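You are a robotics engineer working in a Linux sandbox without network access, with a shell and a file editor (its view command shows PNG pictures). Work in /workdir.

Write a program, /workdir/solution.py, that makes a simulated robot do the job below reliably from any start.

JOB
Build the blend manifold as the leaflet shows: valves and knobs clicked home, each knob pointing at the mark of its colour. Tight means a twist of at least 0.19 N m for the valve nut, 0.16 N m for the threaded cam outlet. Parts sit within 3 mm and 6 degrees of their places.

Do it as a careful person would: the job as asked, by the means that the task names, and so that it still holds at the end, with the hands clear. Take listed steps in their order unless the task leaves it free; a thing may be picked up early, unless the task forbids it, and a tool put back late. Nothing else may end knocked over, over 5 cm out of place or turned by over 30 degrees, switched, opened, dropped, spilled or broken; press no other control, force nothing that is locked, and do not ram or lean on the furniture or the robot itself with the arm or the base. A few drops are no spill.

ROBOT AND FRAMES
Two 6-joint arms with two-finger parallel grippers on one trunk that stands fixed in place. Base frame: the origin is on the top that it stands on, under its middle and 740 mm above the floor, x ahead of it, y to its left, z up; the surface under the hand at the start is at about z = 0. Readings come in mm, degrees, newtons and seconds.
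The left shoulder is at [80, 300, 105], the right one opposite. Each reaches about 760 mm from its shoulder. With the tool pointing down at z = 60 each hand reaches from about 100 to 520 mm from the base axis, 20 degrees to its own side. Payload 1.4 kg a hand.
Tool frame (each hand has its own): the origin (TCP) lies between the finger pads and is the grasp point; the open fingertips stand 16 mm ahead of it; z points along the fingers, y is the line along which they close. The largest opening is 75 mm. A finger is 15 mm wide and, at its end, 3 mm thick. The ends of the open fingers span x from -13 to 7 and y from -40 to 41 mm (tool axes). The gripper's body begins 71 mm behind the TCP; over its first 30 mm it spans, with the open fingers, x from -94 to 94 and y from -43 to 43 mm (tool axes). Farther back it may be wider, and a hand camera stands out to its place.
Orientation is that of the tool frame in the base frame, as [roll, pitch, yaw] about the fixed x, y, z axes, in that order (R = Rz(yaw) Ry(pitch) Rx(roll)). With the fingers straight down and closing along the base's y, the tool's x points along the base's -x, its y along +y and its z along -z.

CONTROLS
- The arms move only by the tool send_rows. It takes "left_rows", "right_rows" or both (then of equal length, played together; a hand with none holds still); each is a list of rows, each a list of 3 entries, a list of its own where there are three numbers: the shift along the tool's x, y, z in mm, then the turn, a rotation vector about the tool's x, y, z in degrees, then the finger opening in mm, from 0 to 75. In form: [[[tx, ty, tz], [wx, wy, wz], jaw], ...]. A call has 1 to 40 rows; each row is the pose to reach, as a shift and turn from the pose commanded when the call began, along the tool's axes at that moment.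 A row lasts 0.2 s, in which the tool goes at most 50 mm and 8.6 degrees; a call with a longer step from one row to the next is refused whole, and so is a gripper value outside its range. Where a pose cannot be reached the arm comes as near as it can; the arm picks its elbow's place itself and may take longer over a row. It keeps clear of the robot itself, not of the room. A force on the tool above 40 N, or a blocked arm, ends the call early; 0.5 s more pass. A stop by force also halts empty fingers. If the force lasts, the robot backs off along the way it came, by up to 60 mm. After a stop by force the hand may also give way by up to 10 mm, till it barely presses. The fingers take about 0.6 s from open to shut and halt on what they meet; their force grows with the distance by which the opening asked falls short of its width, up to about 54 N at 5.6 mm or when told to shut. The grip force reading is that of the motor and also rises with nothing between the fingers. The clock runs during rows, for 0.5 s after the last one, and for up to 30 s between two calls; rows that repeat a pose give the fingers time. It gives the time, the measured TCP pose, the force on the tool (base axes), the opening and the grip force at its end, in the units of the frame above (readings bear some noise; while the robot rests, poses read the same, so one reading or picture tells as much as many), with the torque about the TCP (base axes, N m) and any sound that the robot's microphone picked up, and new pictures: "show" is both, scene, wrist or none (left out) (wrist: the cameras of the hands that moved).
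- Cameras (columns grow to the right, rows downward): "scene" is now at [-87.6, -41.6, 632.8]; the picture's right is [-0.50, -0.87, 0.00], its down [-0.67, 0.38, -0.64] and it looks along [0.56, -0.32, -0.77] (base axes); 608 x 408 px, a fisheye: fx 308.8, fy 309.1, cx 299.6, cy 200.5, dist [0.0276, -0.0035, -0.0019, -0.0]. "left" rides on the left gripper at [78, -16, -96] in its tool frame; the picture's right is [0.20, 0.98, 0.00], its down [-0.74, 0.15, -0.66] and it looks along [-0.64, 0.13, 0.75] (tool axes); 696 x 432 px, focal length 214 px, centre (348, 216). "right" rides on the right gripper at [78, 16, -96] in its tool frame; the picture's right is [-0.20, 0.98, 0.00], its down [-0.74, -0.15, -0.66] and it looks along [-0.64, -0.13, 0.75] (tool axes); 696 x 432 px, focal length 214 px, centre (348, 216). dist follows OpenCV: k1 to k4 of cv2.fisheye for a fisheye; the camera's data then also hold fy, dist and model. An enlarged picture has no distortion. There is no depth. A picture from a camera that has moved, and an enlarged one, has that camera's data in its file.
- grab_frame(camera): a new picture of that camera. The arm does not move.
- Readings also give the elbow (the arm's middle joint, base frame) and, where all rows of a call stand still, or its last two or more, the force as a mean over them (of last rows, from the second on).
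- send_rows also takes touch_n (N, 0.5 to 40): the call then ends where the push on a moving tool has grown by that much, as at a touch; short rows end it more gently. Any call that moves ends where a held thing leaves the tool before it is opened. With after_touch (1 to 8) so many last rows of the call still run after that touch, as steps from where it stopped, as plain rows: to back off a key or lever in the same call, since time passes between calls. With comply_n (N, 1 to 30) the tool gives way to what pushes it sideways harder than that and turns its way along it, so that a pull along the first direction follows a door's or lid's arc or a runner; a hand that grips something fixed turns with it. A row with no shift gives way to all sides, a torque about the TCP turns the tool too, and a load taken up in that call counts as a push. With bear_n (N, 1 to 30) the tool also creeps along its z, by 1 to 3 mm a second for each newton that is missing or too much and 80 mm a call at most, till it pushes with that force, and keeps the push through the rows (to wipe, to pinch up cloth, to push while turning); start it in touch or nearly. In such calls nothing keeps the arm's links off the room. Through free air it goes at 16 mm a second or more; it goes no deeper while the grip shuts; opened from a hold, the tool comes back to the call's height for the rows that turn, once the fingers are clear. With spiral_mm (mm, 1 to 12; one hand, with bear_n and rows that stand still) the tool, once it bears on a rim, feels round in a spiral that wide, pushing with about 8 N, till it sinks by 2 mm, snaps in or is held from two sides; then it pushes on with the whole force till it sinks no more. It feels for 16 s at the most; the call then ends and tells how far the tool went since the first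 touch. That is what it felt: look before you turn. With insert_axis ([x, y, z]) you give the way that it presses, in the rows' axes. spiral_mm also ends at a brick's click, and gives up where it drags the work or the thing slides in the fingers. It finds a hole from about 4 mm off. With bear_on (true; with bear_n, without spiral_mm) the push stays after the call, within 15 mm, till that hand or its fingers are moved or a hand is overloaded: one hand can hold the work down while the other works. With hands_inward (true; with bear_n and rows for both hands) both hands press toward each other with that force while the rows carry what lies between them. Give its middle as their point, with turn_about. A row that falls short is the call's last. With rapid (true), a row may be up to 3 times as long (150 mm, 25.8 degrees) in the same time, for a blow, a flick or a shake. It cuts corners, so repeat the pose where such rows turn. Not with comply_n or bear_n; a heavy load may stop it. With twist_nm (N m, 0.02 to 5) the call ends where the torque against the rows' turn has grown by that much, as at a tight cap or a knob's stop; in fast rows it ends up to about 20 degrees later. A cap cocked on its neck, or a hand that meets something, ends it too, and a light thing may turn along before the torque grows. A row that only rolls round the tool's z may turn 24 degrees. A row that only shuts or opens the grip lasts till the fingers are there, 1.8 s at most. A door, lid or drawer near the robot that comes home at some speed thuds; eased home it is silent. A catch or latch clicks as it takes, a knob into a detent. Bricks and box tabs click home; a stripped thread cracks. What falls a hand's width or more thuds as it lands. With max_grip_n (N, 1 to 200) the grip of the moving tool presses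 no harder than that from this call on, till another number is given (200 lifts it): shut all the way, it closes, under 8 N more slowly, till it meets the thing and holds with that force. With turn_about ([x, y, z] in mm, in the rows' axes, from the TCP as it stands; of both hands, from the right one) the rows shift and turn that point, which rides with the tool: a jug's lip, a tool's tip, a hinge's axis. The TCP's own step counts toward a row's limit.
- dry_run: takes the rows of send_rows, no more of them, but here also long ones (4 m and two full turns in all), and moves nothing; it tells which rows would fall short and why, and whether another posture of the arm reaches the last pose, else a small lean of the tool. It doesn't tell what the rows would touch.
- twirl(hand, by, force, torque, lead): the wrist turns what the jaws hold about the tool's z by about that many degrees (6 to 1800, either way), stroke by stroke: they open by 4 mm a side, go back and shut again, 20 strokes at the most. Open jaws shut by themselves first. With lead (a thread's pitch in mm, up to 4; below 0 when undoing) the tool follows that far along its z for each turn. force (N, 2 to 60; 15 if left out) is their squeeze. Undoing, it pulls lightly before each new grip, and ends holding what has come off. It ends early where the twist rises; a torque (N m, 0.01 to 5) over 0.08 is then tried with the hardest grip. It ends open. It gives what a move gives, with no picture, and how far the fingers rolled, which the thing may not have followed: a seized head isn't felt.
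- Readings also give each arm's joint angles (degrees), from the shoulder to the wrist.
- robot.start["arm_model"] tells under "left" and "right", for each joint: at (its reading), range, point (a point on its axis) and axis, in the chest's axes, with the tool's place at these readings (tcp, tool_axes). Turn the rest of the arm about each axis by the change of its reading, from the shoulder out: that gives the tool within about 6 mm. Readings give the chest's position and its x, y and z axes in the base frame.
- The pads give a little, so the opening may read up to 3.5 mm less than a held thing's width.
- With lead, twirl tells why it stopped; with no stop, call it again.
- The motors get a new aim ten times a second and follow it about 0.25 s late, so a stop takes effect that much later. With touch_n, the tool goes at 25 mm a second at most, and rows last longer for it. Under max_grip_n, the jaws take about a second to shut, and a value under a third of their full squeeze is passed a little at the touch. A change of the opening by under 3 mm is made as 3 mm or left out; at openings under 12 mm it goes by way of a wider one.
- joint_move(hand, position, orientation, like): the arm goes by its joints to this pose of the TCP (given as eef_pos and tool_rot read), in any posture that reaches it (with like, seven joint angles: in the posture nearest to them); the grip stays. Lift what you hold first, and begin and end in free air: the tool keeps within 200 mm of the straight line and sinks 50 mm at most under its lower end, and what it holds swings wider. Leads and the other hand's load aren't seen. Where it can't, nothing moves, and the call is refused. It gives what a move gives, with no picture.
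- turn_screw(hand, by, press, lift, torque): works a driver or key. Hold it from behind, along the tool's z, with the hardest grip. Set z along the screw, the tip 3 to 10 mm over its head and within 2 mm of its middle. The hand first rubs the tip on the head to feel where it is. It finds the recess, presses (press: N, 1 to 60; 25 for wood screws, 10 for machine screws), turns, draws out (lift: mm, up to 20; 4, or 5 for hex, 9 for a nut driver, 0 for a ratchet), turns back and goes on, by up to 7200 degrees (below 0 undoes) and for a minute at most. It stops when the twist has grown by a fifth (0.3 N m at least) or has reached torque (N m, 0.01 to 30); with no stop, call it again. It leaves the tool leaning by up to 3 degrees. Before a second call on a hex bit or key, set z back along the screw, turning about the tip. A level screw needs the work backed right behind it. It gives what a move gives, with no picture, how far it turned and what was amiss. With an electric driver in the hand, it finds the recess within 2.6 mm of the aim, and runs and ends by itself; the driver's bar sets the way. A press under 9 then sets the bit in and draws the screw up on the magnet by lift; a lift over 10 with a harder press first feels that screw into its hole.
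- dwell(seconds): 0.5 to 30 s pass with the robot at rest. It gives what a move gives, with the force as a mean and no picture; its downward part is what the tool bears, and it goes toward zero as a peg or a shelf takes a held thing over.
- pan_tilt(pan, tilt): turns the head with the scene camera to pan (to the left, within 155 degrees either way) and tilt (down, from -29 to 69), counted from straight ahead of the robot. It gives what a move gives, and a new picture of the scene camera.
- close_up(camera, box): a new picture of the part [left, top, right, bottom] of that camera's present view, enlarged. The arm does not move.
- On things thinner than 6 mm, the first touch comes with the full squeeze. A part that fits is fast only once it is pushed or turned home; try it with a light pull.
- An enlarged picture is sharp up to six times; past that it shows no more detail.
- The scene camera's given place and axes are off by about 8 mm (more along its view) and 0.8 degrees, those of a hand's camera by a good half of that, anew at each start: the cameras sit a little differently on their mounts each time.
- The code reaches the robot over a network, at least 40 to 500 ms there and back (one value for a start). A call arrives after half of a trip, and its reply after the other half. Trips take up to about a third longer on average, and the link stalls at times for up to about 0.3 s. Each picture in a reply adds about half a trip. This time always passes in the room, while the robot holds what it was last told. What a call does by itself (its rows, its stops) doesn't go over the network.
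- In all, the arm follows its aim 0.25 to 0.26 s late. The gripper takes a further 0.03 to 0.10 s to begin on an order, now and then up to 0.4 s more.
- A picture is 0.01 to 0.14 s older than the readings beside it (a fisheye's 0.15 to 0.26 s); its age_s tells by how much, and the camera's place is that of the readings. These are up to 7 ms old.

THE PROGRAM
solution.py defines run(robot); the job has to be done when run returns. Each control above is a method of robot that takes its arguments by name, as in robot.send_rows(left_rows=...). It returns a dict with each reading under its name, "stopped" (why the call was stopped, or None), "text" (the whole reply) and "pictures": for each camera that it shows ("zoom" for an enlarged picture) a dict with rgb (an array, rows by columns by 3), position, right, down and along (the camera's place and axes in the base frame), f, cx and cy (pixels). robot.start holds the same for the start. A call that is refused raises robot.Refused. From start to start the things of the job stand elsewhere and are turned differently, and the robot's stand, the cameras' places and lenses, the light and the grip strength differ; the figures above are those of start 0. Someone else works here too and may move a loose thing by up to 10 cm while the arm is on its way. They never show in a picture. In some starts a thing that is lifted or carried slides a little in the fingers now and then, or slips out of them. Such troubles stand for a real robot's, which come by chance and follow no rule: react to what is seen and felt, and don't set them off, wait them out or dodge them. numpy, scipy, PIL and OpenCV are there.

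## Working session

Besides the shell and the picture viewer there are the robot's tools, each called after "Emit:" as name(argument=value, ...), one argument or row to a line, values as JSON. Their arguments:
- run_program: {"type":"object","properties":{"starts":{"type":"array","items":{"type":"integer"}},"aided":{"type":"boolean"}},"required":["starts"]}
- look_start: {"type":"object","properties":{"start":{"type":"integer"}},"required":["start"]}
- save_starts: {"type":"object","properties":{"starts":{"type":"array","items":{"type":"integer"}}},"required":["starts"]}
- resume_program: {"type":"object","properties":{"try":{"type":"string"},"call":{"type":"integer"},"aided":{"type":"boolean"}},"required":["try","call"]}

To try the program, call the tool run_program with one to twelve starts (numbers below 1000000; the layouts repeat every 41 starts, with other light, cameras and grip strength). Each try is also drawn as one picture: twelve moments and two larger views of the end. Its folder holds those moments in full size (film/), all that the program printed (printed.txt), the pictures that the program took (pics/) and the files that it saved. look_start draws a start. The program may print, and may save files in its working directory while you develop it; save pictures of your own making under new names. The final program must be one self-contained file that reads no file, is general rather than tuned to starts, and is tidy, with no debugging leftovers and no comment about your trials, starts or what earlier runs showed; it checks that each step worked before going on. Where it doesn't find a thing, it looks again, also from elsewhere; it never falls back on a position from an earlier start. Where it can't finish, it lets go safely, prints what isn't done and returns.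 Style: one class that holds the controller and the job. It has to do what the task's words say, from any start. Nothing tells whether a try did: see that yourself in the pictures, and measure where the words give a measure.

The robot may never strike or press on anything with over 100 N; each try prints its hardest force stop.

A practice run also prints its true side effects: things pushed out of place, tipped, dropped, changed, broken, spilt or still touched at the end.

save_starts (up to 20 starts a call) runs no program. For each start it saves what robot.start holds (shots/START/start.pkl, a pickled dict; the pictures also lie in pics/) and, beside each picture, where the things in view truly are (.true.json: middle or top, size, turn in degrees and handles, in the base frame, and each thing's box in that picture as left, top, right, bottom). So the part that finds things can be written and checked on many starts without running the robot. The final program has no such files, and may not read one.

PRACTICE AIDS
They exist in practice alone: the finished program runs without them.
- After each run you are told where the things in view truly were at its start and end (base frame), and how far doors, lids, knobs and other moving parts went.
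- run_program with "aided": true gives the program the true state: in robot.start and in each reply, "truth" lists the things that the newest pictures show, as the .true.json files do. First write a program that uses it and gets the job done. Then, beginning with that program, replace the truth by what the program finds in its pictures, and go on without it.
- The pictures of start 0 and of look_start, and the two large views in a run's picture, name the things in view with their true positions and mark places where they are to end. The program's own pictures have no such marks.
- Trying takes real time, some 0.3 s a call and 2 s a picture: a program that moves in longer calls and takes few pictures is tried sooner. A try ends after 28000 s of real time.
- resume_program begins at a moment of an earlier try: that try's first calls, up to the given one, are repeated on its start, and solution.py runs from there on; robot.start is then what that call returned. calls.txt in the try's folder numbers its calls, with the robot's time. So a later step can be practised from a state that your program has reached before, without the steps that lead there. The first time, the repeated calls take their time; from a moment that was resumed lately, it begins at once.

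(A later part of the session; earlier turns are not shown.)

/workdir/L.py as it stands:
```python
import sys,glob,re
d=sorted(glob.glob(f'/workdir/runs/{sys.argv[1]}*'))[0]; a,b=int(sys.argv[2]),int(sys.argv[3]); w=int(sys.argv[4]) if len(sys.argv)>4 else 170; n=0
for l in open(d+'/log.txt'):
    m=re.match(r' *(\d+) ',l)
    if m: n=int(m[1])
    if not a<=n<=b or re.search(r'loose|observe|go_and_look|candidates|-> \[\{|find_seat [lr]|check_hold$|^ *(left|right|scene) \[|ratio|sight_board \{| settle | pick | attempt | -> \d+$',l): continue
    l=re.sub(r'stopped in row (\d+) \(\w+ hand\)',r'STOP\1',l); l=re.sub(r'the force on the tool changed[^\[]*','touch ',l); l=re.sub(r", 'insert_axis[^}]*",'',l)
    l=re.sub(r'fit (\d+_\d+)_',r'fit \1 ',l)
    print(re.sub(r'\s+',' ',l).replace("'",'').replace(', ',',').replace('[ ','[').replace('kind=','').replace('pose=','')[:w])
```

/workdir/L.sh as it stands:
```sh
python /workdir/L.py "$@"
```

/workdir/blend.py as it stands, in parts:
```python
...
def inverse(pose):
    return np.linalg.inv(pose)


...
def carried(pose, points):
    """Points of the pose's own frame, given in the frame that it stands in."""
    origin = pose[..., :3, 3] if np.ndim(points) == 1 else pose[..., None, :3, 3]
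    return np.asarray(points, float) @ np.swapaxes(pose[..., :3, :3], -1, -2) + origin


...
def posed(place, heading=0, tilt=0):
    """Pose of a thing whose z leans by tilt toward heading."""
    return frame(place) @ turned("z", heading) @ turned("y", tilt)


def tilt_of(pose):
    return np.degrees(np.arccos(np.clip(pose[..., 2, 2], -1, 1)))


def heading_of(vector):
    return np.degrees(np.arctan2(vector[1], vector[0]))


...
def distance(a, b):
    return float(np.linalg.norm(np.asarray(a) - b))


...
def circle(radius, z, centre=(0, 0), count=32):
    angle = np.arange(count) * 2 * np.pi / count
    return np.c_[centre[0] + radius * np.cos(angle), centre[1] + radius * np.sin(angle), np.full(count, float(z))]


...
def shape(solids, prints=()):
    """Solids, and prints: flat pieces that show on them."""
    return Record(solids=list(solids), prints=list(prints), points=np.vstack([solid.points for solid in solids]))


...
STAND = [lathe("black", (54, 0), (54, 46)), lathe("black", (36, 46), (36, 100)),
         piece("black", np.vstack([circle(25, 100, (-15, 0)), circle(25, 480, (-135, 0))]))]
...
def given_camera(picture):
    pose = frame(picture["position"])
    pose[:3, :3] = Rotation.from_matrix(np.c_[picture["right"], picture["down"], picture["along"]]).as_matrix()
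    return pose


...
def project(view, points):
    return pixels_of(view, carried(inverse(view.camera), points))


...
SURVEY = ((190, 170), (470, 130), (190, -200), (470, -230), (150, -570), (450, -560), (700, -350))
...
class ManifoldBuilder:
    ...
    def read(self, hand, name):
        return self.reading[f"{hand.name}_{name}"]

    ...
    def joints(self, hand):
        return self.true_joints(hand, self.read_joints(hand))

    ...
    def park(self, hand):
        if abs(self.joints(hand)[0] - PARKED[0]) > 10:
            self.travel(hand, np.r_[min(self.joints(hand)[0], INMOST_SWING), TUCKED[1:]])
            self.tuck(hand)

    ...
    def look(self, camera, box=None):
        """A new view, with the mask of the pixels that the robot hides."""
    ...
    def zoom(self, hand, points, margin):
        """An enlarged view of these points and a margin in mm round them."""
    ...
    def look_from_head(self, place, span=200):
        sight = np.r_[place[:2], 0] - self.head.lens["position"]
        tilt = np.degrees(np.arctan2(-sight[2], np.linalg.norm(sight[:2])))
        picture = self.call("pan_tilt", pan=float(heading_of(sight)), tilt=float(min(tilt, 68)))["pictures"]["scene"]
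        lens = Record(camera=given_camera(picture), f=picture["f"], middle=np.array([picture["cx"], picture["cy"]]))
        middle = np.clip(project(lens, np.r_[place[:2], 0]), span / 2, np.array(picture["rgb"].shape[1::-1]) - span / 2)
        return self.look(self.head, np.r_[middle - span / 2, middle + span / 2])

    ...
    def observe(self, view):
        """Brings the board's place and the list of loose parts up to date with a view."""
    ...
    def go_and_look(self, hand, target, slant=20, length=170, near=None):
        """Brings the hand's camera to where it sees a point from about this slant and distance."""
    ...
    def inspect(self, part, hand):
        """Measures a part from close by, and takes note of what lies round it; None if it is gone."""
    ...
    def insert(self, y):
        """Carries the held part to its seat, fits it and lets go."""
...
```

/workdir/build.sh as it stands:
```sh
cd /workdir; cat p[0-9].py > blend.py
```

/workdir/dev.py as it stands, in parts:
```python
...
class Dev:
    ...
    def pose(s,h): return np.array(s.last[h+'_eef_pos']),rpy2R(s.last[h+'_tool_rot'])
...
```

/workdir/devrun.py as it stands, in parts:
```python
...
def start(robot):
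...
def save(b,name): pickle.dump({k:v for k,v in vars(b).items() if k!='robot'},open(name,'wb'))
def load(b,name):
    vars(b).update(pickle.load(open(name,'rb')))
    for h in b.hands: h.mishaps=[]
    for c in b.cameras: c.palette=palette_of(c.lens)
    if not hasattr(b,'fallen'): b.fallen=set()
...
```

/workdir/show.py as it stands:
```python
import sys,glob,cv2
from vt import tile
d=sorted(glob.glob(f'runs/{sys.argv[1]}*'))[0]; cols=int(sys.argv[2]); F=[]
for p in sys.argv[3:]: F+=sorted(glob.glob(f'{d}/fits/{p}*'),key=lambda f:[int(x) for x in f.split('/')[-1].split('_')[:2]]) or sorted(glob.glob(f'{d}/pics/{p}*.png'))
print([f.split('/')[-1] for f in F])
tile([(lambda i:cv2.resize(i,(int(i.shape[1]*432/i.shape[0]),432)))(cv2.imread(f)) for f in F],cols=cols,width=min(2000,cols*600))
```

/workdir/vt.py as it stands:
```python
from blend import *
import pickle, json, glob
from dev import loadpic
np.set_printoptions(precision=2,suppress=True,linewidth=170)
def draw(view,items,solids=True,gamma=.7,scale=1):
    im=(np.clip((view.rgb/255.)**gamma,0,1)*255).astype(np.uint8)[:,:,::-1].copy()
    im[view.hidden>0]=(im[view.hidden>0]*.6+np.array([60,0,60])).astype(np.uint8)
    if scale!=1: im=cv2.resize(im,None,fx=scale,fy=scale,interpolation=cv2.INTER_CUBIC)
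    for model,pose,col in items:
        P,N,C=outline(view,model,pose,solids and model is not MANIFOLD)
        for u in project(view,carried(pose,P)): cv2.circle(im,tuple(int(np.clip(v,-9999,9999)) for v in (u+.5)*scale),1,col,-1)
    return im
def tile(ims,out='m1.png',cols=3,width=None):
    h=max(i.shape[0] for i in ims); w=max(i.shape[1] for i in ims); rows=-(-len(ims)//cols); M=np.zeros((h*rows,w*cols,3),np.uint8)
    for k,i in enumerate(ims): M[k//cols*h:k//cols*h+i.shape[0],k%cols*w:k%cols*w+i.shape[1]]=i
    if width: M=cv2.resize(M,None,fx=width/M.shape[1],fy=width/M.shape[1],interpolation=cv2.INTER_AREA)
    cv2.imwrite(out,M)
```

```bash
cd /workdir; sh L.sh 076_start77 265 644 150 | grep -vE "^ *[0-9]+ \. |sight_board" | cut -c1-150 | head -70
```

```text
 265 fit 0265_93 other examine s0.97 n 101 [0.1 37.3 70.3] t1 h179 d [0.1 -0.2 0.3] [-0.5 -0.2 -1. ] 
 265 fit 0265_94 other examine s0.02 n 2 [-0.2 37.4 81.1] t1 h-180 d [-0.2 -0.1 -0.4] [-0.3 0.6 0. ] 
 265 -> {valve [200. -120.5 70.3] t1 h178} 
 265 === STEP 5 (valve,-37.5) t 490.6 real 345 
 265 bring valve -37.50 None 
 265 survey 
 305 plan {valve [171.8 -215.4 55.5] t109 h-115} -37.50 
 305 plan {valve [171.8 -215.4 55.5] t109 h-115} -37.50 True 
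 305 -> {hand=left hold=[-5.1 -0. 16.2] t50 h-180 stage=[290. 50. 11.5] t110 h-45 cost=28.21} 
 305 -> {hand=left hold=[-5.1 -0. 16.2] t50 h-180 stage=[290. 50. 11.5] t110 h-45 cost=28.21} 
 305 inspect {valve [171.8 -215.4 55.5] t109 h-115} left 
 312 plan {valve [217.1 30.4 13.9] t91 h114} -37.50 
 312 -> {hand=left hold=[-7.1 -0. 15.1] t120 h-0 stage=[400. 260. 16.] t72 h-135 cost=11.94} 
 312 inspect {valve [217.1 30.4 13.9] t91 h114} left 
 315 fit 0315_97 valve match_part s0.73 n 45 [215.9 23.9 14.3] t88 h118 d [-0.3 1.6 0.3] [1.9 -1.9 -0. ] 
 315 fit 0315_98 valve match_part s0.67 n 38 [215.1 23.2 16.4] t75 h124 d [0.7 0.5 0.4] [-3.7 3.1 0.5] 
 315 -> {valve [215.9 23.9 14.3] t88 h118} 
 315 plan {valve [215.9 23.9 14.3] t88 h118} -37.50 
 315 -> {hand=left hold=[-7.1 -0. 17.1] t120 h-0 stage=[340. 210. 16.] t72 h-90 cost=13.58} 
 316 last_look {valve [215.9 23.9 14.3] t88 h118} left [{blue [132.9 -539.6 9.6] t0 h-166} {nut [343.9 -204.7 9.5] t0 h0} {outlet [435.3 131.9 14.1] t
 317 fit 0317_99 valve last_look s0.00 n 0 [219.8 15.5 17.7] t88 h118 d [0. 0. 0.] [0. 0. -0.] 
 317 SETBACK the valve is no longer where it was 
 317 Setback: the valve is no longer where it was. 
 317 recover 
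 319 examine valve -37.50 
 325 fit 0325_100 man find_seat s0.69 n 182 [199.9 -157.3 -0.3] t0 h-0 d [0.3 0.4 -0.3] [0. -0. 0.2] 
 326 bring valve -37.50 None 
 326 survey 
 342 plan {valve [215.9 23.9 14.3] t88 h118} -37.50 
 342 -> {hand=right hold=[5.3 -0. 13.9] t100 h-180 stage=[370. -510. 16.] t72 h-135 cost=14.86} 
 342 inspect {valve [215.9 23.9 14.3] t88 h118} right 
 346 survey 
 425 SETBACK no valve is to be seen 
 425 Setback: no valve is to be seen. 
 425 recover 
 427 examine valve -37.50 
 433 fit 0433_103 man find_seat s0.98 n 92 [199.9 -158.6 -0. ] t0 h-1 d [0.4 -0.9 -0. ] [0. 0.4 -0.3] 
 434 bring valve -37.50 None 
 434 survey 
 475 plan {valve [210.9 24.5 16. ] t68 h116} -37.50 
 475 -> {hand=right hold=[4.8 -0. 15. ] t130 h-180 stage=[290. 60. 22.5] t0 h0 cost=11.76} 
 475 inspect {valve [210.9 24.5 16. ] t68 h116} right 
 478 survey 
 499 plan {valve [207. 25.3 15.9] t74 h101} -37.50 
 499 -> {hand=left hold=[-2.6 -0. 15.5] t150 h-0 stage=[300. 40. 22.5] t0 h0 cost=10.04} 
 499 inspect {valve [207. 25.3 15.9] t74 h101} left 
 506 survey 
 526 plan {valve [210.3 28.8 14.1] t89 h116} -37.50 
 526 -> {hand=left hold=[-7.1 -0. 15.1] t120 h-0 stage=[340. 220. 16.] t72 h-90 cost=15.79} 
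 526 inspect {valve [210.3 28.8 14.1] t89 h116} left 
 529 fit 0529_107 valve match_part s0.79 n 46 [208.5 24.9 14.2] t87 h114 d [-0.5 -0.2 0.2] [6.1 -3.2 0. ] 
 529 fit 0529_108 valve match_part s0.38 n 21 [207.8 25.8 11.5] t108 h117 d [0.4 1.1 -0. ] [2.8 -2.2 -0.2] 
 529 fit 0529_109 valve match_part s0.55 n 32 [209.3 24.8 16.1] t61 h109 d [0.8 -0.7 0.1] [-3.4 -10.6 2.1] 
 529 -> {valve [208.5 24.9 14.2] t87 h114} 
 529 plan {valve [208.5 24.9 14.2] t87 h114} -37.50 
 529 -> {hand=left hold=[-7.1 -0. 15.1] t120 h-0 stage=[310. 290. 16.] t72 h-90 cost=15.58} 
 530 last_look {valve [208.5 24.9 14.2] t87 h114} left [{nut [24.3 -603.1 9. ] t0 h0} {outlet [434.3 133.9 13.9] t95 h-123} {blue [134.1 -536.5 9.5] t
 531 fit 0531_110 valve last_look s0.00 n 0 [202.6 15.9 16.4] t87 h114 d [0. 0. 0.] [0. 0. -0.] 
 531 SETBACK the valve is no longer where it was 
 531 Setback: the valve is no longer where it was. 
 531 recover 
 533 examine valve -37.50 
 539 fit 0539_111 man find_seat s0.63 n 147 [200.6 -158.3 -0.4] t0 h-1 d [1.1 -0.5 -0.4] [-0. 0.1 -0.1] 
 540 bring valve -37.50 None 
 540 survey 
 556 plan {valve [208.5 24.9 14.2] t87 h114} -37.50 
 556 -> {hand=right hold=[5.3 -0. 13.9] t100 h-180 stage=[400. -500. 16.] t72 h-135 cost=17.57} 
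 556 inspect {valve [208.5 24.9 14.2] t87 h114} right 
 560 survey 
 602 plan {valve [213.9 27. 13.9] t90 h112} -37.50 
```

```bash
cd /workdir; python show.py 076_start36 3 0379_107 0381_108 0462_114 0464_117 0476_121 0482_122
```

```text
['0379_107_valve.jpg', '0381_108_valve.jpg', '0462_114_valve.jpg', '0464_117_valve.jpg', '0476_121_valve.jpg', '0482_122_other.jpg']
```

View /workdir/m1.png

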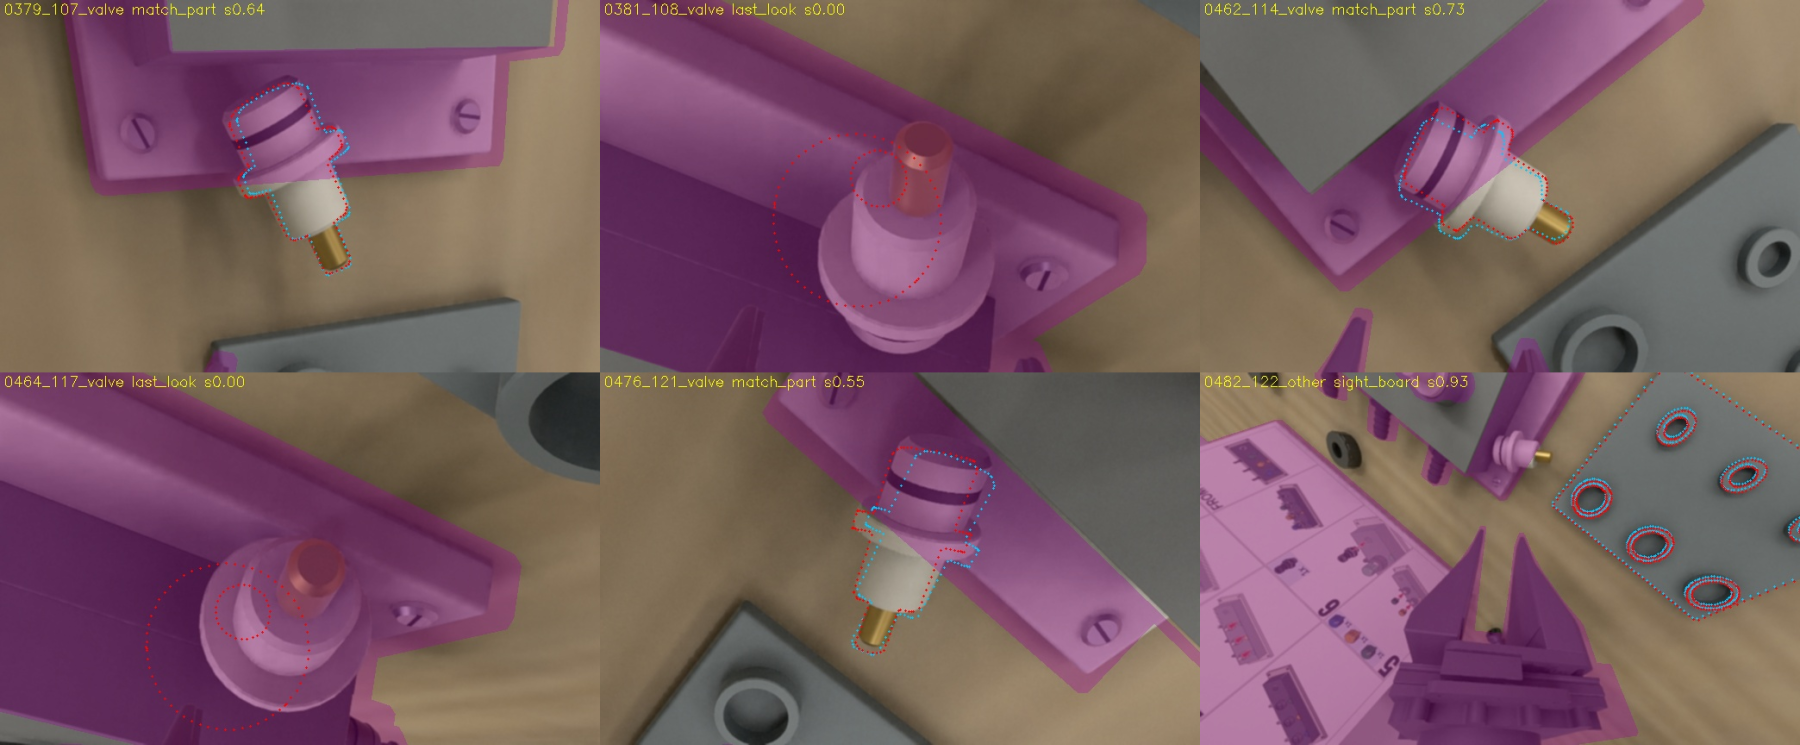

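```bash
cd /workdir; cat p2.py; sed -n 1,94p p1.py | tail -66; ls runs/075_start34/pics | wc -l; grep -n "" runs/075_start34/calls.txt | sed -n '1,5p'
```

```text
# ---------------------------------------------------------------- pictures

TOE = 10  # with this added to a pixel's values, a colour cast is a plain factor on each of them
PLAIN_MIX = np.float32([1, -1.64, 0.64])  # this mix of their logs is the same for wood and for every grey
WOOD = np.float32([128, 103, 72])
OVEREXPOSED = 215


def log_colours(rgb):
    """Brightness, warmth and greenness of each pixel, on a log scale."""
    return np.log(rgb + 4) @ np.float32([(1 / 3, 1, -0.5), (1 / 3, 0, 1), (1 / 3, -1, -0.5)])


def restored_logs(rgb, palette):
    """Logs of the colour channels; where a strong cast washes one out, it is reckoned from the other two."""
    logs = np.log(rgb + TOE)
    lacks = (palette.mix - logs @ PLAIN_MIX)[..., None] / PLAIN_MIX
    return logs + lacks.clip(0) * (palette.washed_out & (rgb > OVEREXPOSED))


def palette_of(picture):
    """How a camera shows colours, going by the table: the warmest thing that fills much of its picture."""
    rgb = cv2.blur(picture["rgb"].astype(np.float32), (3, 3))[::3, ::3].reshape(-1, 3)
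    rgb = rgb[rgb.sum(1) >= np.percentile(rgb.sum(1), 25)]
    palette = Record(washed_out=(rgb > OVEREXPOSED).mean(0) > 0.3,
                     mix=np.median(np.log(rgb[rgb.max(1) < OVEREXPOSED] + TOE) @ PLAIN_MIX))
    logs = restored_logs(rgb, palette)
    warmth = logs[:, 0] - logs[:, 2]
    gains = np.median(logs[warmth > np.percentile(warmth, 90) - 0.12], 0) - np.log(WOOD + TOE)
    palette.cast, palette.wood = gains - gains.mean(), log_colours((WOOD + TOE) * np.exp(gains.mean()) - TOE)
    return palette


def above(value, level, width):
    return np.clip(0.5 + (value - level) / width, 0, 1)


def colour_maps(rgb, wood, blur):
    """How much each pixel looks like each material, from 0 to 1; brightness counts against the wood round it."""
    def smoothed(image):
        small = cv2.resize(image, (width // 8, height // 8), interpolation=cv2.INTER_AREA)
        return cv2.resize(cv2.GaussianBlur(small, (0, 0), blur / 8), (width, height))

    light, warm, green = cv2.split(log_colours(rgb) - wood)
    is_wood = ((abs(warm) < 0.1) & (abs(green) < 0.06)).astype(np.float32)
    height, width = light.shape
    light = light - smoothed(light * is_wood) / (smoothed(is_wood) + 0.08)
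    lit = above(light, -1.5, 0.4)
    plain = above(-abs(green + 0.04), -0.14, 0.1)
    black = above(-light - 1.5 * warm, 0.85, 0.4) * above(-light, 0.2, 0.2)
    return {
        "wood": above(-abs(warm), -0.17, 0.12) * plain * above(light, -0.9, 0.3),
        "white": (above(-abs(warm + 0.36), -0.17, 0.12) * plain
                  * above(light - 1.5 * np.maximum(-0.4 - warm, 0), -0.15, 0.3)),
        "black": np.maximum(black * above(warm, -0.5, 0.12) * plain, above(-light, 1.15, 0.3)),
        "glossy black": plain * (above(-abs(warm + 0.36), -0.2, 0.12) * above(-light, 0.05, 0.3)
                                 + above(-light - 4 * warm.clip(0), 0.65, 0.3)),
        "hole": above(-light, 1.0, 0.8),
        "grey": above(-warm, 0.3, 0.4) * above(light, -0.95, 0.4) * above(-light, -0.15, 0.4) * above(warm, -0.9, 0.2),
        "brass": above(warm + 2 * green, 0.35, 0.4) * above(warm, 0.1, 0.2) * lit,
        "blue": above(-warm, 0.9, 0.4) * above(-green, -0.15, 0.1) * lit,
        "yellow": above(warm + 2 * green, 0.9, 0.8) * above(green, 0.12, 0.1) * lit,
        "green": above(green, 0.17, 0.25) * above(-warm, 0.1, 0.2) * lit,
    }


def make_view(picture, camera, palette):
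    """A picture, rid of its colour cast, with its camera's pose and its colour maps."""
    logs = restored_logs(cv2.GaussianBlur(picture["rgb"].astype(np.float32), (0, 0), 0.8), palette)
    rgb = (np.exp(logs - palette.cast) - TOE).clip(0)
    return Record(rgb=rgb, maps=colour_maps(rgb, palette.wood, 40 * picture["f"] / max(camera[2, 3], 150)),
                  camera=camera, f=picture["f"], middle=np.array([picture["cx"], picture["cy"]]) - 0.5)


def seen_from(view, pose):
    """The same view with all places counted in the frame of this pose."""
    return Record(**{**vars(view), "camera": inverse(pose) @ view.camera})


def given_camera(picture):
    pose = frame(picture["position"])
    pose[:3, :3] = Rotation.from_matrix(np.c_[picture["right"], picture["down"], picture["along"]]).as_matrix()
    return pose


def pixels_of(view, points):
    """Where points given in the camera's frame show in the picture."""
    return view.middle + view.f * points[..., :2] / np.maximum(points[..., 2:], 4)


def project(view, points):
    return pixels_of(view, carried(inverse(view.camera), points))


def on_plane(view, pixels, height):
    """The points at this height that show at these pixels."""
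    flat = (np.asarray(pixels, float) - view.middle) / view.f
    rays = np.concatenate([flat, np.ones(flat.shape[:-1] + (1,))], -1) @ view.camera[:3, :3].T
    eye = view.camera[:3, 3]
    return eye + rays * ((height - eye[2]) / np.minimum(rays[..., 2:], -1e-3))


def visible(pixels, hidden):
    height, width = hidden.shape
    inside = (pixels > 2).all(-1) & (pixels < (width - 3, height - 3)).all(-1)
    index = np.clip(pixels, 0, (width - 1, height - 1)).astype(int)
    return inside & ~hidden[index[..., 1], index[..., 0]]


def fill_hull(image, pixels, value):
    corners = cv2.convexHull((np.clip(pixels, -2e4, 2e4) * 16).astype(np.int32))
    cv2.fillConvexPoly(image, corners, value, cv2.LINE_8, 4)


def silhouette(view, solids, pose, margin):
    """The pixels of these solids, grown by a margin in mm."""
    mask, into_camera = np.zeros(view.rgb.shape[:2], np.uint8), inverse(view.camera) @ pose
    for solid in solids:
        points = carried(into_camera, solid.points)
        if points[:, 2].min() < 5:
            ahead, behind = points[points[:, 2] >= 5], points[points[:, 2] < 5]
            share = (ahead[:, None, 2:] - 5) / (ahead[:, None, 2:] - behind[None, :, 2:])
            points = np.vstack([ahead, (ahead[:, None] + share * (behind[None] - ahead[:, None])).reshape(-1, 3)])
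        if len(points):
            fill_hull(mask, pixels_of(view, (points[:, None] + circle(margin, 0, count=6)).reshape(-1, 3)), 1)
    return mask > 0


def facing_prints(view, model, pose):
    """The prints that the camera sees."""
    eye = carried(inverse(pose), view.camera[:3, 3])
    return [patch for patch in model.prints
            if (eye[2] - patch.points[0, 2]) / patch.facing > distance(eye, patch.points.mean(0))]


def outline(view, model, pose, with_solids=True):
    """Points on the model's visible edges: place, outward direction in the picture, and colour."""
    into_camera = inverse(view.camera) @ pose
    solids, prints = model.solids if with_solids else [], facing_prints(view, model, pose)
    found, hulls = [], []
    for item in solids + prints:
        pixels = pixels_of(view, carried(into_camera, item.points))
        order = cv2.convexHull(pixels.astype(np.float32), returnPoints=False)[:, 0]
        order = np.r_[order, order[0]]
        steps = np.diff(pixels[order], axis=0)
        normals = np.c_[steps[:, 1], -steps[:, 0]] / (np.linalg.norm(steps, axis=1, keepdims=True) + 1e-9)
        run = np.r_[0, np.cumsum(np.linalg.norm(np.diff(item.points[order], axis=0), axis=1))]
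        stations = (np.arange(count := int(np.clip(run[-1] / 1.5, 30, 120))) + 0.5) * run[-1] / count
        points = np.stack([np.interp(stations, run, item.points[order, axis]) for axis in range(3)], 1)
        found.append((points, normals[np.searchsorted(run, stations) - 1], item.colour))
        hulls.append((normals, (normals * pixels[order[:-1]]).sum(1)))
    edges = []
    for number, (points, normals, colour) in enumerate(found):
        keep = np.ones(len(points), bool)
        if number < len(solids):
            beyond = pixels_of(view, carried(into_camera, points)) + 1.5 * normals
            for other, (sides, levels) in enumerate(hulls[:len(solids)]):
                if other != number:
                    keep &= (beyond @ sides.T - levels).max(1) > 0
        edges.append((points[keep], normals[keep], np.full(keep.sum(), colour, "U8")))
    if not edges:
        return np.zeros((0, 3)), np.zeros((0, 2)), np.zeros(0, "U8")
    return tuple(np.concatenate(column) for column in zip(*edges))


def find_edges(view, hidden, pixels, normals, colours, reach, sharp):
    """How far along each normal the picture's edge lies, and whether there is one."""
    steps = np.arange(-reach - 2, reach + 2.01, 0.5)
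    grid = (pixels[:, None] + steps[:, None] * normals[:, None]).astype(np.float32)
    match = np.zeros(grid.shape[:2], np.float32)
    for colour in set(colours) - {"any"}:
        rows = colours == colour
        match[rows] = cv2.remap(view.maps[colour], grid[rows], None, cv2.INTER_LINEAR)
    strength = match[:, :-6] - match[:, 6:]
    if sharp:
        rgb = cv2.remap(view.rgb, grid, None, cv2.INTER_CUBIC)
        brightness = np.linalg.norm(rgb, axis=2).mean(1, keepdims=True)
        contrast = np.linalg.norm(rgb[:, :-6] - rgb[:, 6:], axis=2) / (0.45 * brightness + 10)
        plausible = (colours == "any") | (match[:, :len(steps) // 2].max(1) > 0.35)
        strength = contrast * plausible[:, None]
    steps = steps[3:-3]
    best = np.clip(np.argmax(strength * np.exp(-0.4 * (steps / reach) ** 2), 1), 1, len(steps) - 2)
    before, peak, after = (strength[np.arange(len(best)), best + k] for k in (-1, 0, 1))
    shift = steps[best] + 0.25 * np.clip((before - after) / np.minimum(before - 2 * peak + after, -1e-6), -2, 2)
    return shift, (peak > 0.22) & visible(pixels + shift[:, None] * normals, hidden)


def fit_edges(view, hidden, model, pose, spread, reach=3, with_solids=True, pivot=None):
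    """Fits a model's pose to the edges that lie within reach of its outline.

    The spread is the doubt about the first pose, as shifts and turns about the pivot along the base axes.
    The result's support is the share of the visible outline that lies on edges.
    """
    pivot = pose[:3, 3] if pivot is None else pivot
    prior, total = np.diag(1 / np.array(spread, float) ** 2), np.zeros(6)
    for width in [w for w in (8, 6, 4, 3, 1.5, 0.8, 0.5, 0.5) if w <= reach]:
        points, normals, colours = outline(view, model, pose, with_solids)
        world = carried(pose, points)
        local = carried(inverse(view.camera), world)
        shown = (local[:, 2] > 15) & visible(pixels_of(view, local), hidden)
        if shown.sum() < 12:
            return Record(pose=pose, support=0.0, hits=0, information=np.zeros((6, 6)))
        world, local, normals, colours = world[shown], local[shown], normals[shown], colours[shown]
        scale = view.f / local[:, 2]
        window = max(2.0, round(width * np.median(scale)))
        shifts, good = find_edges(view, hidden, pixels_of(view, local), normals, colours, window, width < 1)
        across = np.c_[normals, -(normals * local[:, :2]).sum(1) / local[:, 2]] @ view.camera[:3, :3].T
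        rows = np.c_[across, np.radians(np.cross(world - pivot - total[:3], across))][good]
        gaps, widths = (shifts / scale)[good], np.maximum(width / 3, 0.45 / scale)[good]
        step = np.zeros(6)
        for _ in range(5):
            weights = 0.25 / widths ** 2 / (1 + ((gaps - rows @ step) / widths) ** 2) ** 1.5
            information = rows.T @ (rows * weights[:, None])
            step = np.linalg.solve(information + prior, rows.T @ (gaps * weights) - prior @ total)
        about = frame(pivot + total[:3])
        pose = nudged(about, step) @ inverse(about) @ pose
        total += step
    hits = int((abs(gaps - rows @ step) < np.maximum(2 * widths, 0.55)).sum())
    return Record(pose=pose, support=hits / shown.sum(), hits=hits, information=information)
def turned(axis, angles):
    """Turns about the axis "x", "y" or "z", for one angle or a stack of them."""
    first, second = {"x": (1, 2), "y": (2, 0), "z": (0, 1)}[axis]
    poses = np.tile(np.eye(4), np.shape(angles) + (1, 1))
    poses[..., first, first] = poses[..., second, second] = np.cos(np.radians(angles))
    poses[..., second, first] = np.sin(np.radians(angles))
    poses[..., first, second] = -poses[..., second, first]
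    return poses


def inverse(pose):
    return np.linalg.inv(pose)


def offset(pose):
    """Origin and rotation vector of a pose, as six numbers."""
    return np.concatenate([pose[..., :3, 3], Rotation.from_matrix(pose[..., :3, :3]).as_rotvec(degrees=True)], -1)


def carried(pose, points):
    """Points of the pose's own frame, given in the frame that it stands in."""
    origin = pose[..., :3, 3] if np.ndim(points) == 1 else pose[..., None, :3, 3]
    return np.asarray(points, float) @ np.swapaxes(pose[..., :3, :3], -1, -2) + origin


def shifted(pose, shift):
    result = pose.copy()
    result[..., :3, 3] += shift
    return result


def nudged(pose, step):
    """The pose after a shift and a turn about its own origin, both along the base axes."""
    result = frame(turn=step[3:]) @ pose
    result[:3, 3] = pose[:3, 3] + step[:3]
    return result


def posed(place, heading=0, tilt=0):
    """Pose of a thing whose z leans by tilt toward heading."""
    return frame(place) @ turned("z", heading) @ turned("y", tilt)


def tilt_of(pose):
    return np.degrees(np.arccos(np.clip(pose[..., 2, 2], -1, 1)))


def heading_of(vector):
    return np.degrees(np.arctan2(vector[1], vector[0]))


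def wrapped(angle):
    return (angle + 180) % 360 - 180


def distance(a, b):
    return float(np.linalg.norm(np.asarray(a) - b))


# ---------------------------------------------------------------- shapes

def circle(radius, z, centre=(0, 0), count=32):
    angle = np.arange(count) * 2 * np.pi / count
    return np.c_[centre[0] + radius * np.cos(angle), centre[1] + radius * np.sin(angle), np.full(count, float(z))]


1228
1:1 6.8 s send_rows
2:2 13.6 s send_rows
3:3 15.1 s pan_tilt
4:4 15.7 s close_up
5:5 18.7 s pan_tilt
```

```bash
cd /workdir; cat > t90.py <<'E'
import glob,json,sys
from blend import *
from vt import tile
d='runs/075_start34/pics'; out=[]
for f in sorted(glob.glob(d+'/*.json'))[250:400]:
    j=json.load(open(f))
    if 'position' not in j: continue
    v=Record(camera=given_camera(j),f=j['f'],middle=np.array([j['cx'],j['cy']]))
    im=cv2.imread(f[:-5]+'.png')
    if im is None: continue
    p=project(v,np.array([65.,22,11])); z=carried(inverse(v.camera),np.array([65.,22,11]))[2]
    if z>0 and 10<p[0]<im.shape[1]-10 and 10<p[1]<im.shape[0]-10 and 'scene' not in f:
        v.rgb=im
        for s in STAND:
            for u in project(v,s.points): cv2.circle(im,tuple(int(x) for x in np.clip(u,-999,9999)),1,(0,0,255),-1)
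        cv2.putText(im,f.split('/')[-1],(4,16),0,.6,(0,255,255),1); out.append(cv2.resize(im,(696,432))); print(f,p.round())
tile(out[:6],cols=3,width=2000)
E
python t90.py
```

```text
runs/075_start34/pics/253_zoom.json [371. 539.]
runs/075_start34/pics/257_zoom.json [135. 596.]
runs/075_start34/pics/292_right.json [286.  13.]
runs/075_start34/pics/378_zoom.json [371. 539.]
runs/075_start34/pics/382_zoom.json [136. 597.]
runs/075_start34/pics/428_left.json [625. 162.]
runs/075_start34/pics/441_right.json [137. 148.]
runs/075_start34/pics/457_right.json [666.  70.]
runs/075_start34/pics/463_left.json [272. 140.]
runs/075_start34/pics/464_zoom.json [349. 209.]
runs/075_start34/pics/469_zoom.json [371. 540.]
runs/075_start34/pics/473_zoom.json [134. 597.]
runs/075_start34/pics/518_left.json [568. 181.]
runs/075_start34/pics/556_zoom.json [368. 539.]
runs/075_start34/pics/560_zoom.json [135. 595.]
```

View /workdir/m1.png

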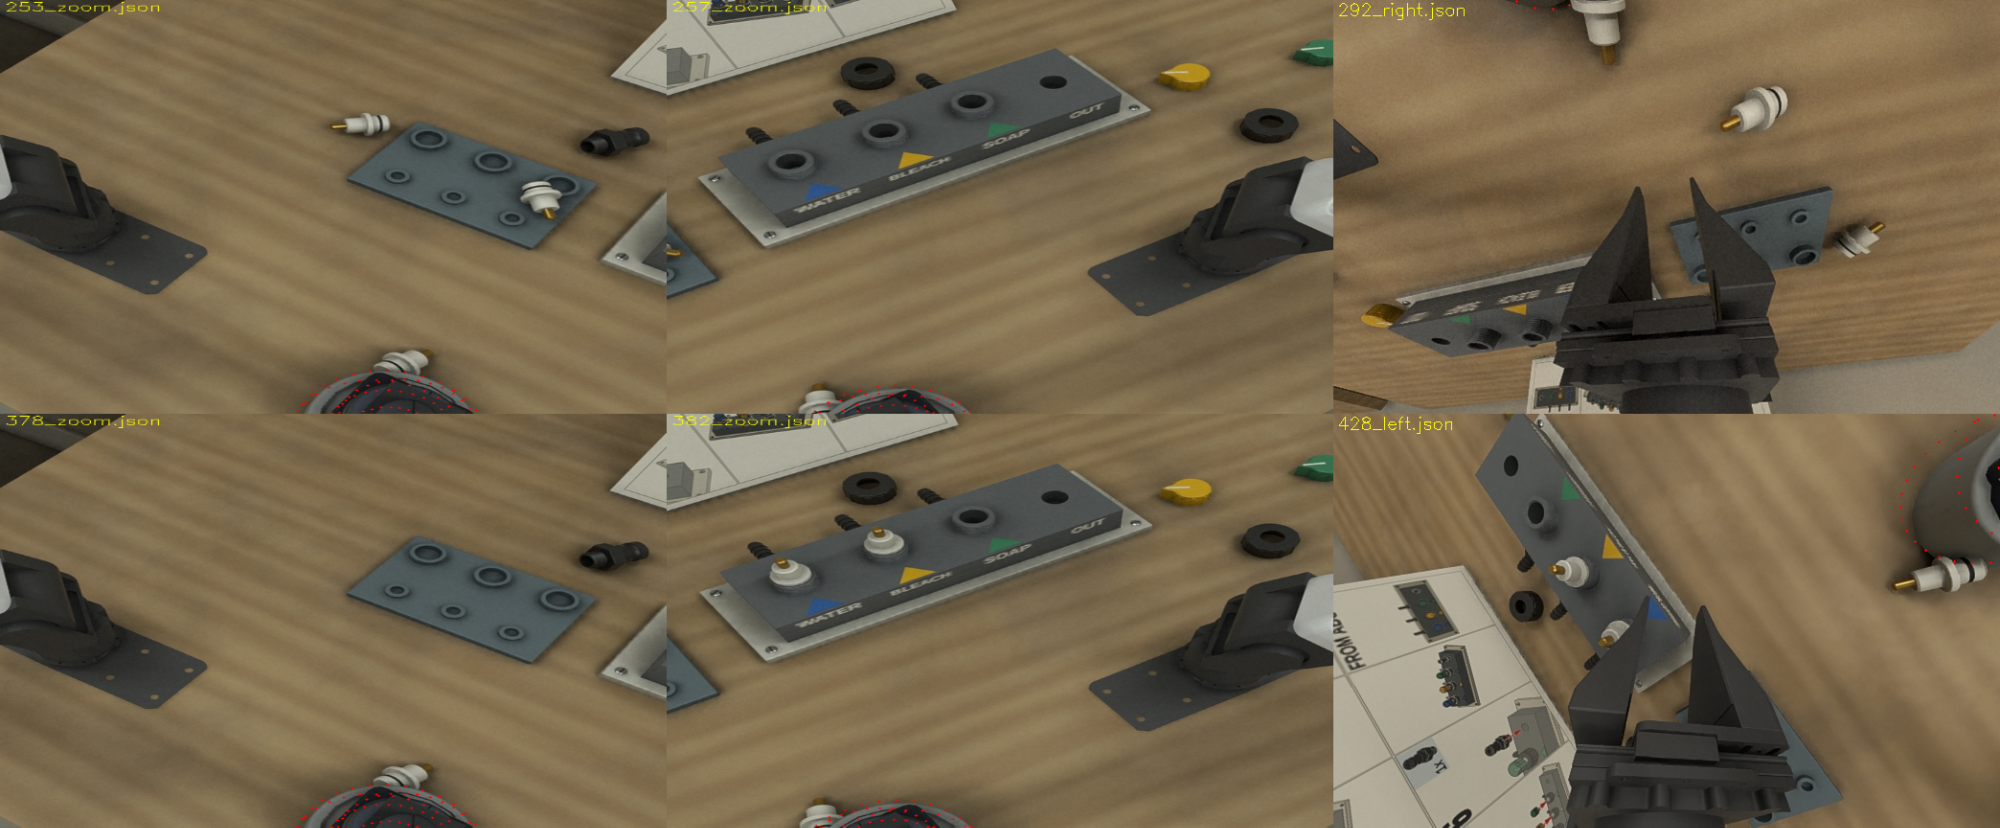

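```bash
cd /workdir; cat > collect.py <<'E'
from devrun import *
def collect(robot, place, count=9):
    b=start(robot); out=[]; place=np.array(place,float); b.setbacks=5
    mv=blend.make_view
    def keep(picture,camera,palette):
        v=mv(picture,camera,palette); v.picture={k:picture[k] for k in('rgb','f','cx','cy')}; return v
    blend.make_view=keep
    def pack(v,what): out.append(dict(what=what,picture=v.picture,camera=v.camera,owner=v.owner.name,arms=np.packbits(v.arms),fingers=np.packbits(v.fingers),joints=[b.joints(h) for h in b.hands],widths=[b.read(h,'width') for h in b.hands]))
    b.park(b.hand)
    for p in SURVEY[:4]: pack(b.look_from_head(p),'head')
    for hand in b.hands:
        for i in range(count):
            with suppress(Setback):
                b.go_and_look(hand,place,(20,20,35)[i%3],near=b.joints(hand)+b.random.normal(0,1,6)*(15,15,15,30,30,90))
                pack(b.look(hand),'wide'); pack(b.zoom(hand,place[None],48),'zoom')
    save(b,'b.pkl'); pickle.dump(out,open('views.pkl','wb'))
E
cat > solution.py <<'E'
import os; os.environ["OPENBLAS_NUM_THREADS"]="1"
import sys; sys.path.insert(0,'/workdir')
from collect import *
def run(robot): collect(robot,(211,25,20))
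E
echo "076_start36 306" > resume.txt
```

```text
(no output)
```

Emit:
resume_program(
  try="076_start36",
  call=306,
)

```text
start 36: the program ran to its end; ended at 757 s after 70 calls; force stops 0; side effects: none; picture: runs/077_start36/film.png
truly, at the start (base frame, mm): metering valve middle [137.0, 236.0, 14.0], turned -30.0 degrees; valve nut middle [344.0, -199.0, 9.0], turned -122.0 degrees; blue knob middle [131.0, -538.0, 10.0], turned -72.0 degrees; metering valve middle [92.0, 143.0, 12.0], turned 47.0 degrees; valve nut middle [327.0, -367.0, 9.0], turned 1.0 degrees; metering valve middle [211.0, 25.0, 24.0], turned 115.0 degrees; valve nut middle [27.0, -601.0, 9.0], turned 99.0 degrees; green knob middle [224.0, -485.0, 10.0], turned -12.0 degrees; threaded cam outlet middle [433.0, 137.0, 14.0], turned -32.0 degrees; leaflet middle [491.0, -151.0, 133.0], turned -90.0 degrees; manifold parts board middle [180.0, 145.0, 9.0], turned -90.0 degrees
truly, at the end (base frame, mm): metering valve middle [201.0, -117.0, 70.0], turned -128.0 degrees; blue knob middle [131.0, -538.0, 10.0], turned -72.0 degrees; metering valve middle [200.0, -42.0, 70.0], turned 15.0 degrees; valve nut middle [327.0, -367.0, 9.0], turned 1.0 degrees; yellow knob middle [180.0, -364.0, 10.0], turned -61.0 degrees; metering valve middle [211.0, 25.0, 24.0], turned 115.0 degrees; valve nut middle [27.0, -601.0, 9.0], turned 99.0 degrees; green knob middle [224.0, -485.0, 10.0], turned -12.0 degrees; threaded cam outlet middle [433.0, 137.0, 14.0], turned -32.0 degrees; manifold parts board middle [180.0, 145.0, 9.0], turned -90.0 degrees; leaflet middle [491.0, -151.0, 133.0], turned -90.0 degrees
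```

```bash
cd /workdir; cat > t91.py <<'E'
import sys,pickle,importlib,copy
import numpy as np
mod=importlib.import_module(sys.argv[1] if len(sys.argv)>1 else 'blend'); globals().update(vars(mod))
np.set_printoptions(precision=1,suppress=True,linewidth=200)
d=sys.argv[2] if len(sys.argv)>2 else 'runs/077_start36'; truth=np.array(eval(sys.argv[3]) if len(sys.argv)>3 else (211,25,24),float); kind=sys.argv[4] if len(sys.argv)>4 else 'valve'
def fresh():
    b=ManifoldBuilder.__new__(ManifoldBuilder); vars(b).update(pickle.load(open(d+'/b.pkl','rb'))); b.kind=kind; b.fallen=set()
    b.loose=[p for p in b.loose if distance(p.pose[:3,3],truth)>30]; return b
def view_of(b,e):
    cam=[c for c in b.cameras if c.name==e['owner']][0]
    b.call=lambda *a,**k:{'pictures':{'zoom':e['picture'],cam.name:e['picture']}}
    b.camera_pose=lambda c,s:e['camera']; b.joints=lambda h:e['joints'][h.name=='right']
    for h,w in zip(b.hands,e['widths']): b.reading[h.name+'_width']=w
    mod.given_camera=lambda p:None
    return b.look(cam)
V=pickle.load(open(d+'/views.pkl','rb'))
def P(p): return f"{p.kind} {p.pose[:3,3]-truth} t{tilt_of(p.pose):.0f} h{heading_of(p.pose[:3,2]):.0f} seen{p.seen:.2f} m{getattr(p,'merit',0):.2f}"
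if __name__=='__main__' or 1:
  row=''
  for i,e in enumerate(V):
    b=fresh(); v=view_of(b,e); before={id(p) for p in b.loose}
    if e['what']!='zoom':
        b.observe(v); near=[p for p in b.loose if distance(p.pose[:3,3],truth)<30]; odd=[p for p in b.loose if p.kind==kind and distance(p.pose[:3,3],truth)>=30 and id(p) not in before]
        row=f"{i:2d} {e['what']:4s} {(P(near[0]) if near else '-'):58s} {'ODD '+str([p.pose[:3,3] for p in odd]) if odd else ''}"
        if e['what']=='head': print(row)
    else:
        part=Record(kind=kind,pose=posed(truth+(2,2,-8),115,90),seen=.5); b.loose.append(part)
        b.go_and_look=lambda *a,**k:None; b.observe=lambda v:None; b.look=lambda *a:v; b.zoom=lambda *a:v
        r=b.inspect(part,v.owner); print(row,'|',P(r) if r else '-')
E
sh build.sh; python t91.py
```

```text
 0 head -                                                          
 1 head -                                                          
 2 head -                                                          
 3 head -                                                          
 4 wide -                                                           | -
 6 wide -                                                           | -
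 8 wide -                                                           | -
10 wide -                                                           | -
12 wide -                                                           | -
14 wide -                                                           | -
16 wide -                                                           | -
18 wide -                                                           | -
20 wide -                                                           | -
22 wide valve [ 2.7 -2.2 -9.9] t89 h115 seen0.45 m1.27              | valve [ 1.6 -1.9 -9.6] t86 h114 seen0.43 m1.40
24 wide valve [ 1.8 -1.2 -9.9] t90 h114 seen0.47 m1.21              | valve [ 0.8 -0.8 -9.4] t84 h115 seen0.47 m1.32
26 wide valve [-7.4  0.2 -9.9] t92 h111 seen0.46 m1.19              | valve [-6.5  0.3 -9.9] t87 h114 seen0.41 m1.22
28 wide -                                                           | -
30 wide -                                                           | -
32 wide -                                                           | -
34 wide -                                                           | -
36 wide -                                                           | -
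38 wide valve [ -7.1   0.1 -10.1] t92 h112 seen0.41 m1.25           | valve [-7.3  0.2 -9.8] t90 h112 seen0.42 m1.17
```

```bash
cd /workdir; cat > t92.py <<'E'
import pickle,cv2,numpy as np,sys
from vt import tile
V=pickle.load(open(sys.argv[1]+'/views.pkl','rb'))
out=[]
for i,e in enumerate(V):
    if e['what']=='zoom':
        im=np.ascontiguousarray(e['picture']['rgb'][:,:,::-1]); cv2.putText(im,str(i-1),(4,30),0,1,(0,255,255),2); out.append(im)
tile(out,cols=5,width=2000)
E
python t92.py runs/077_start36
```

```text
(no output)
```

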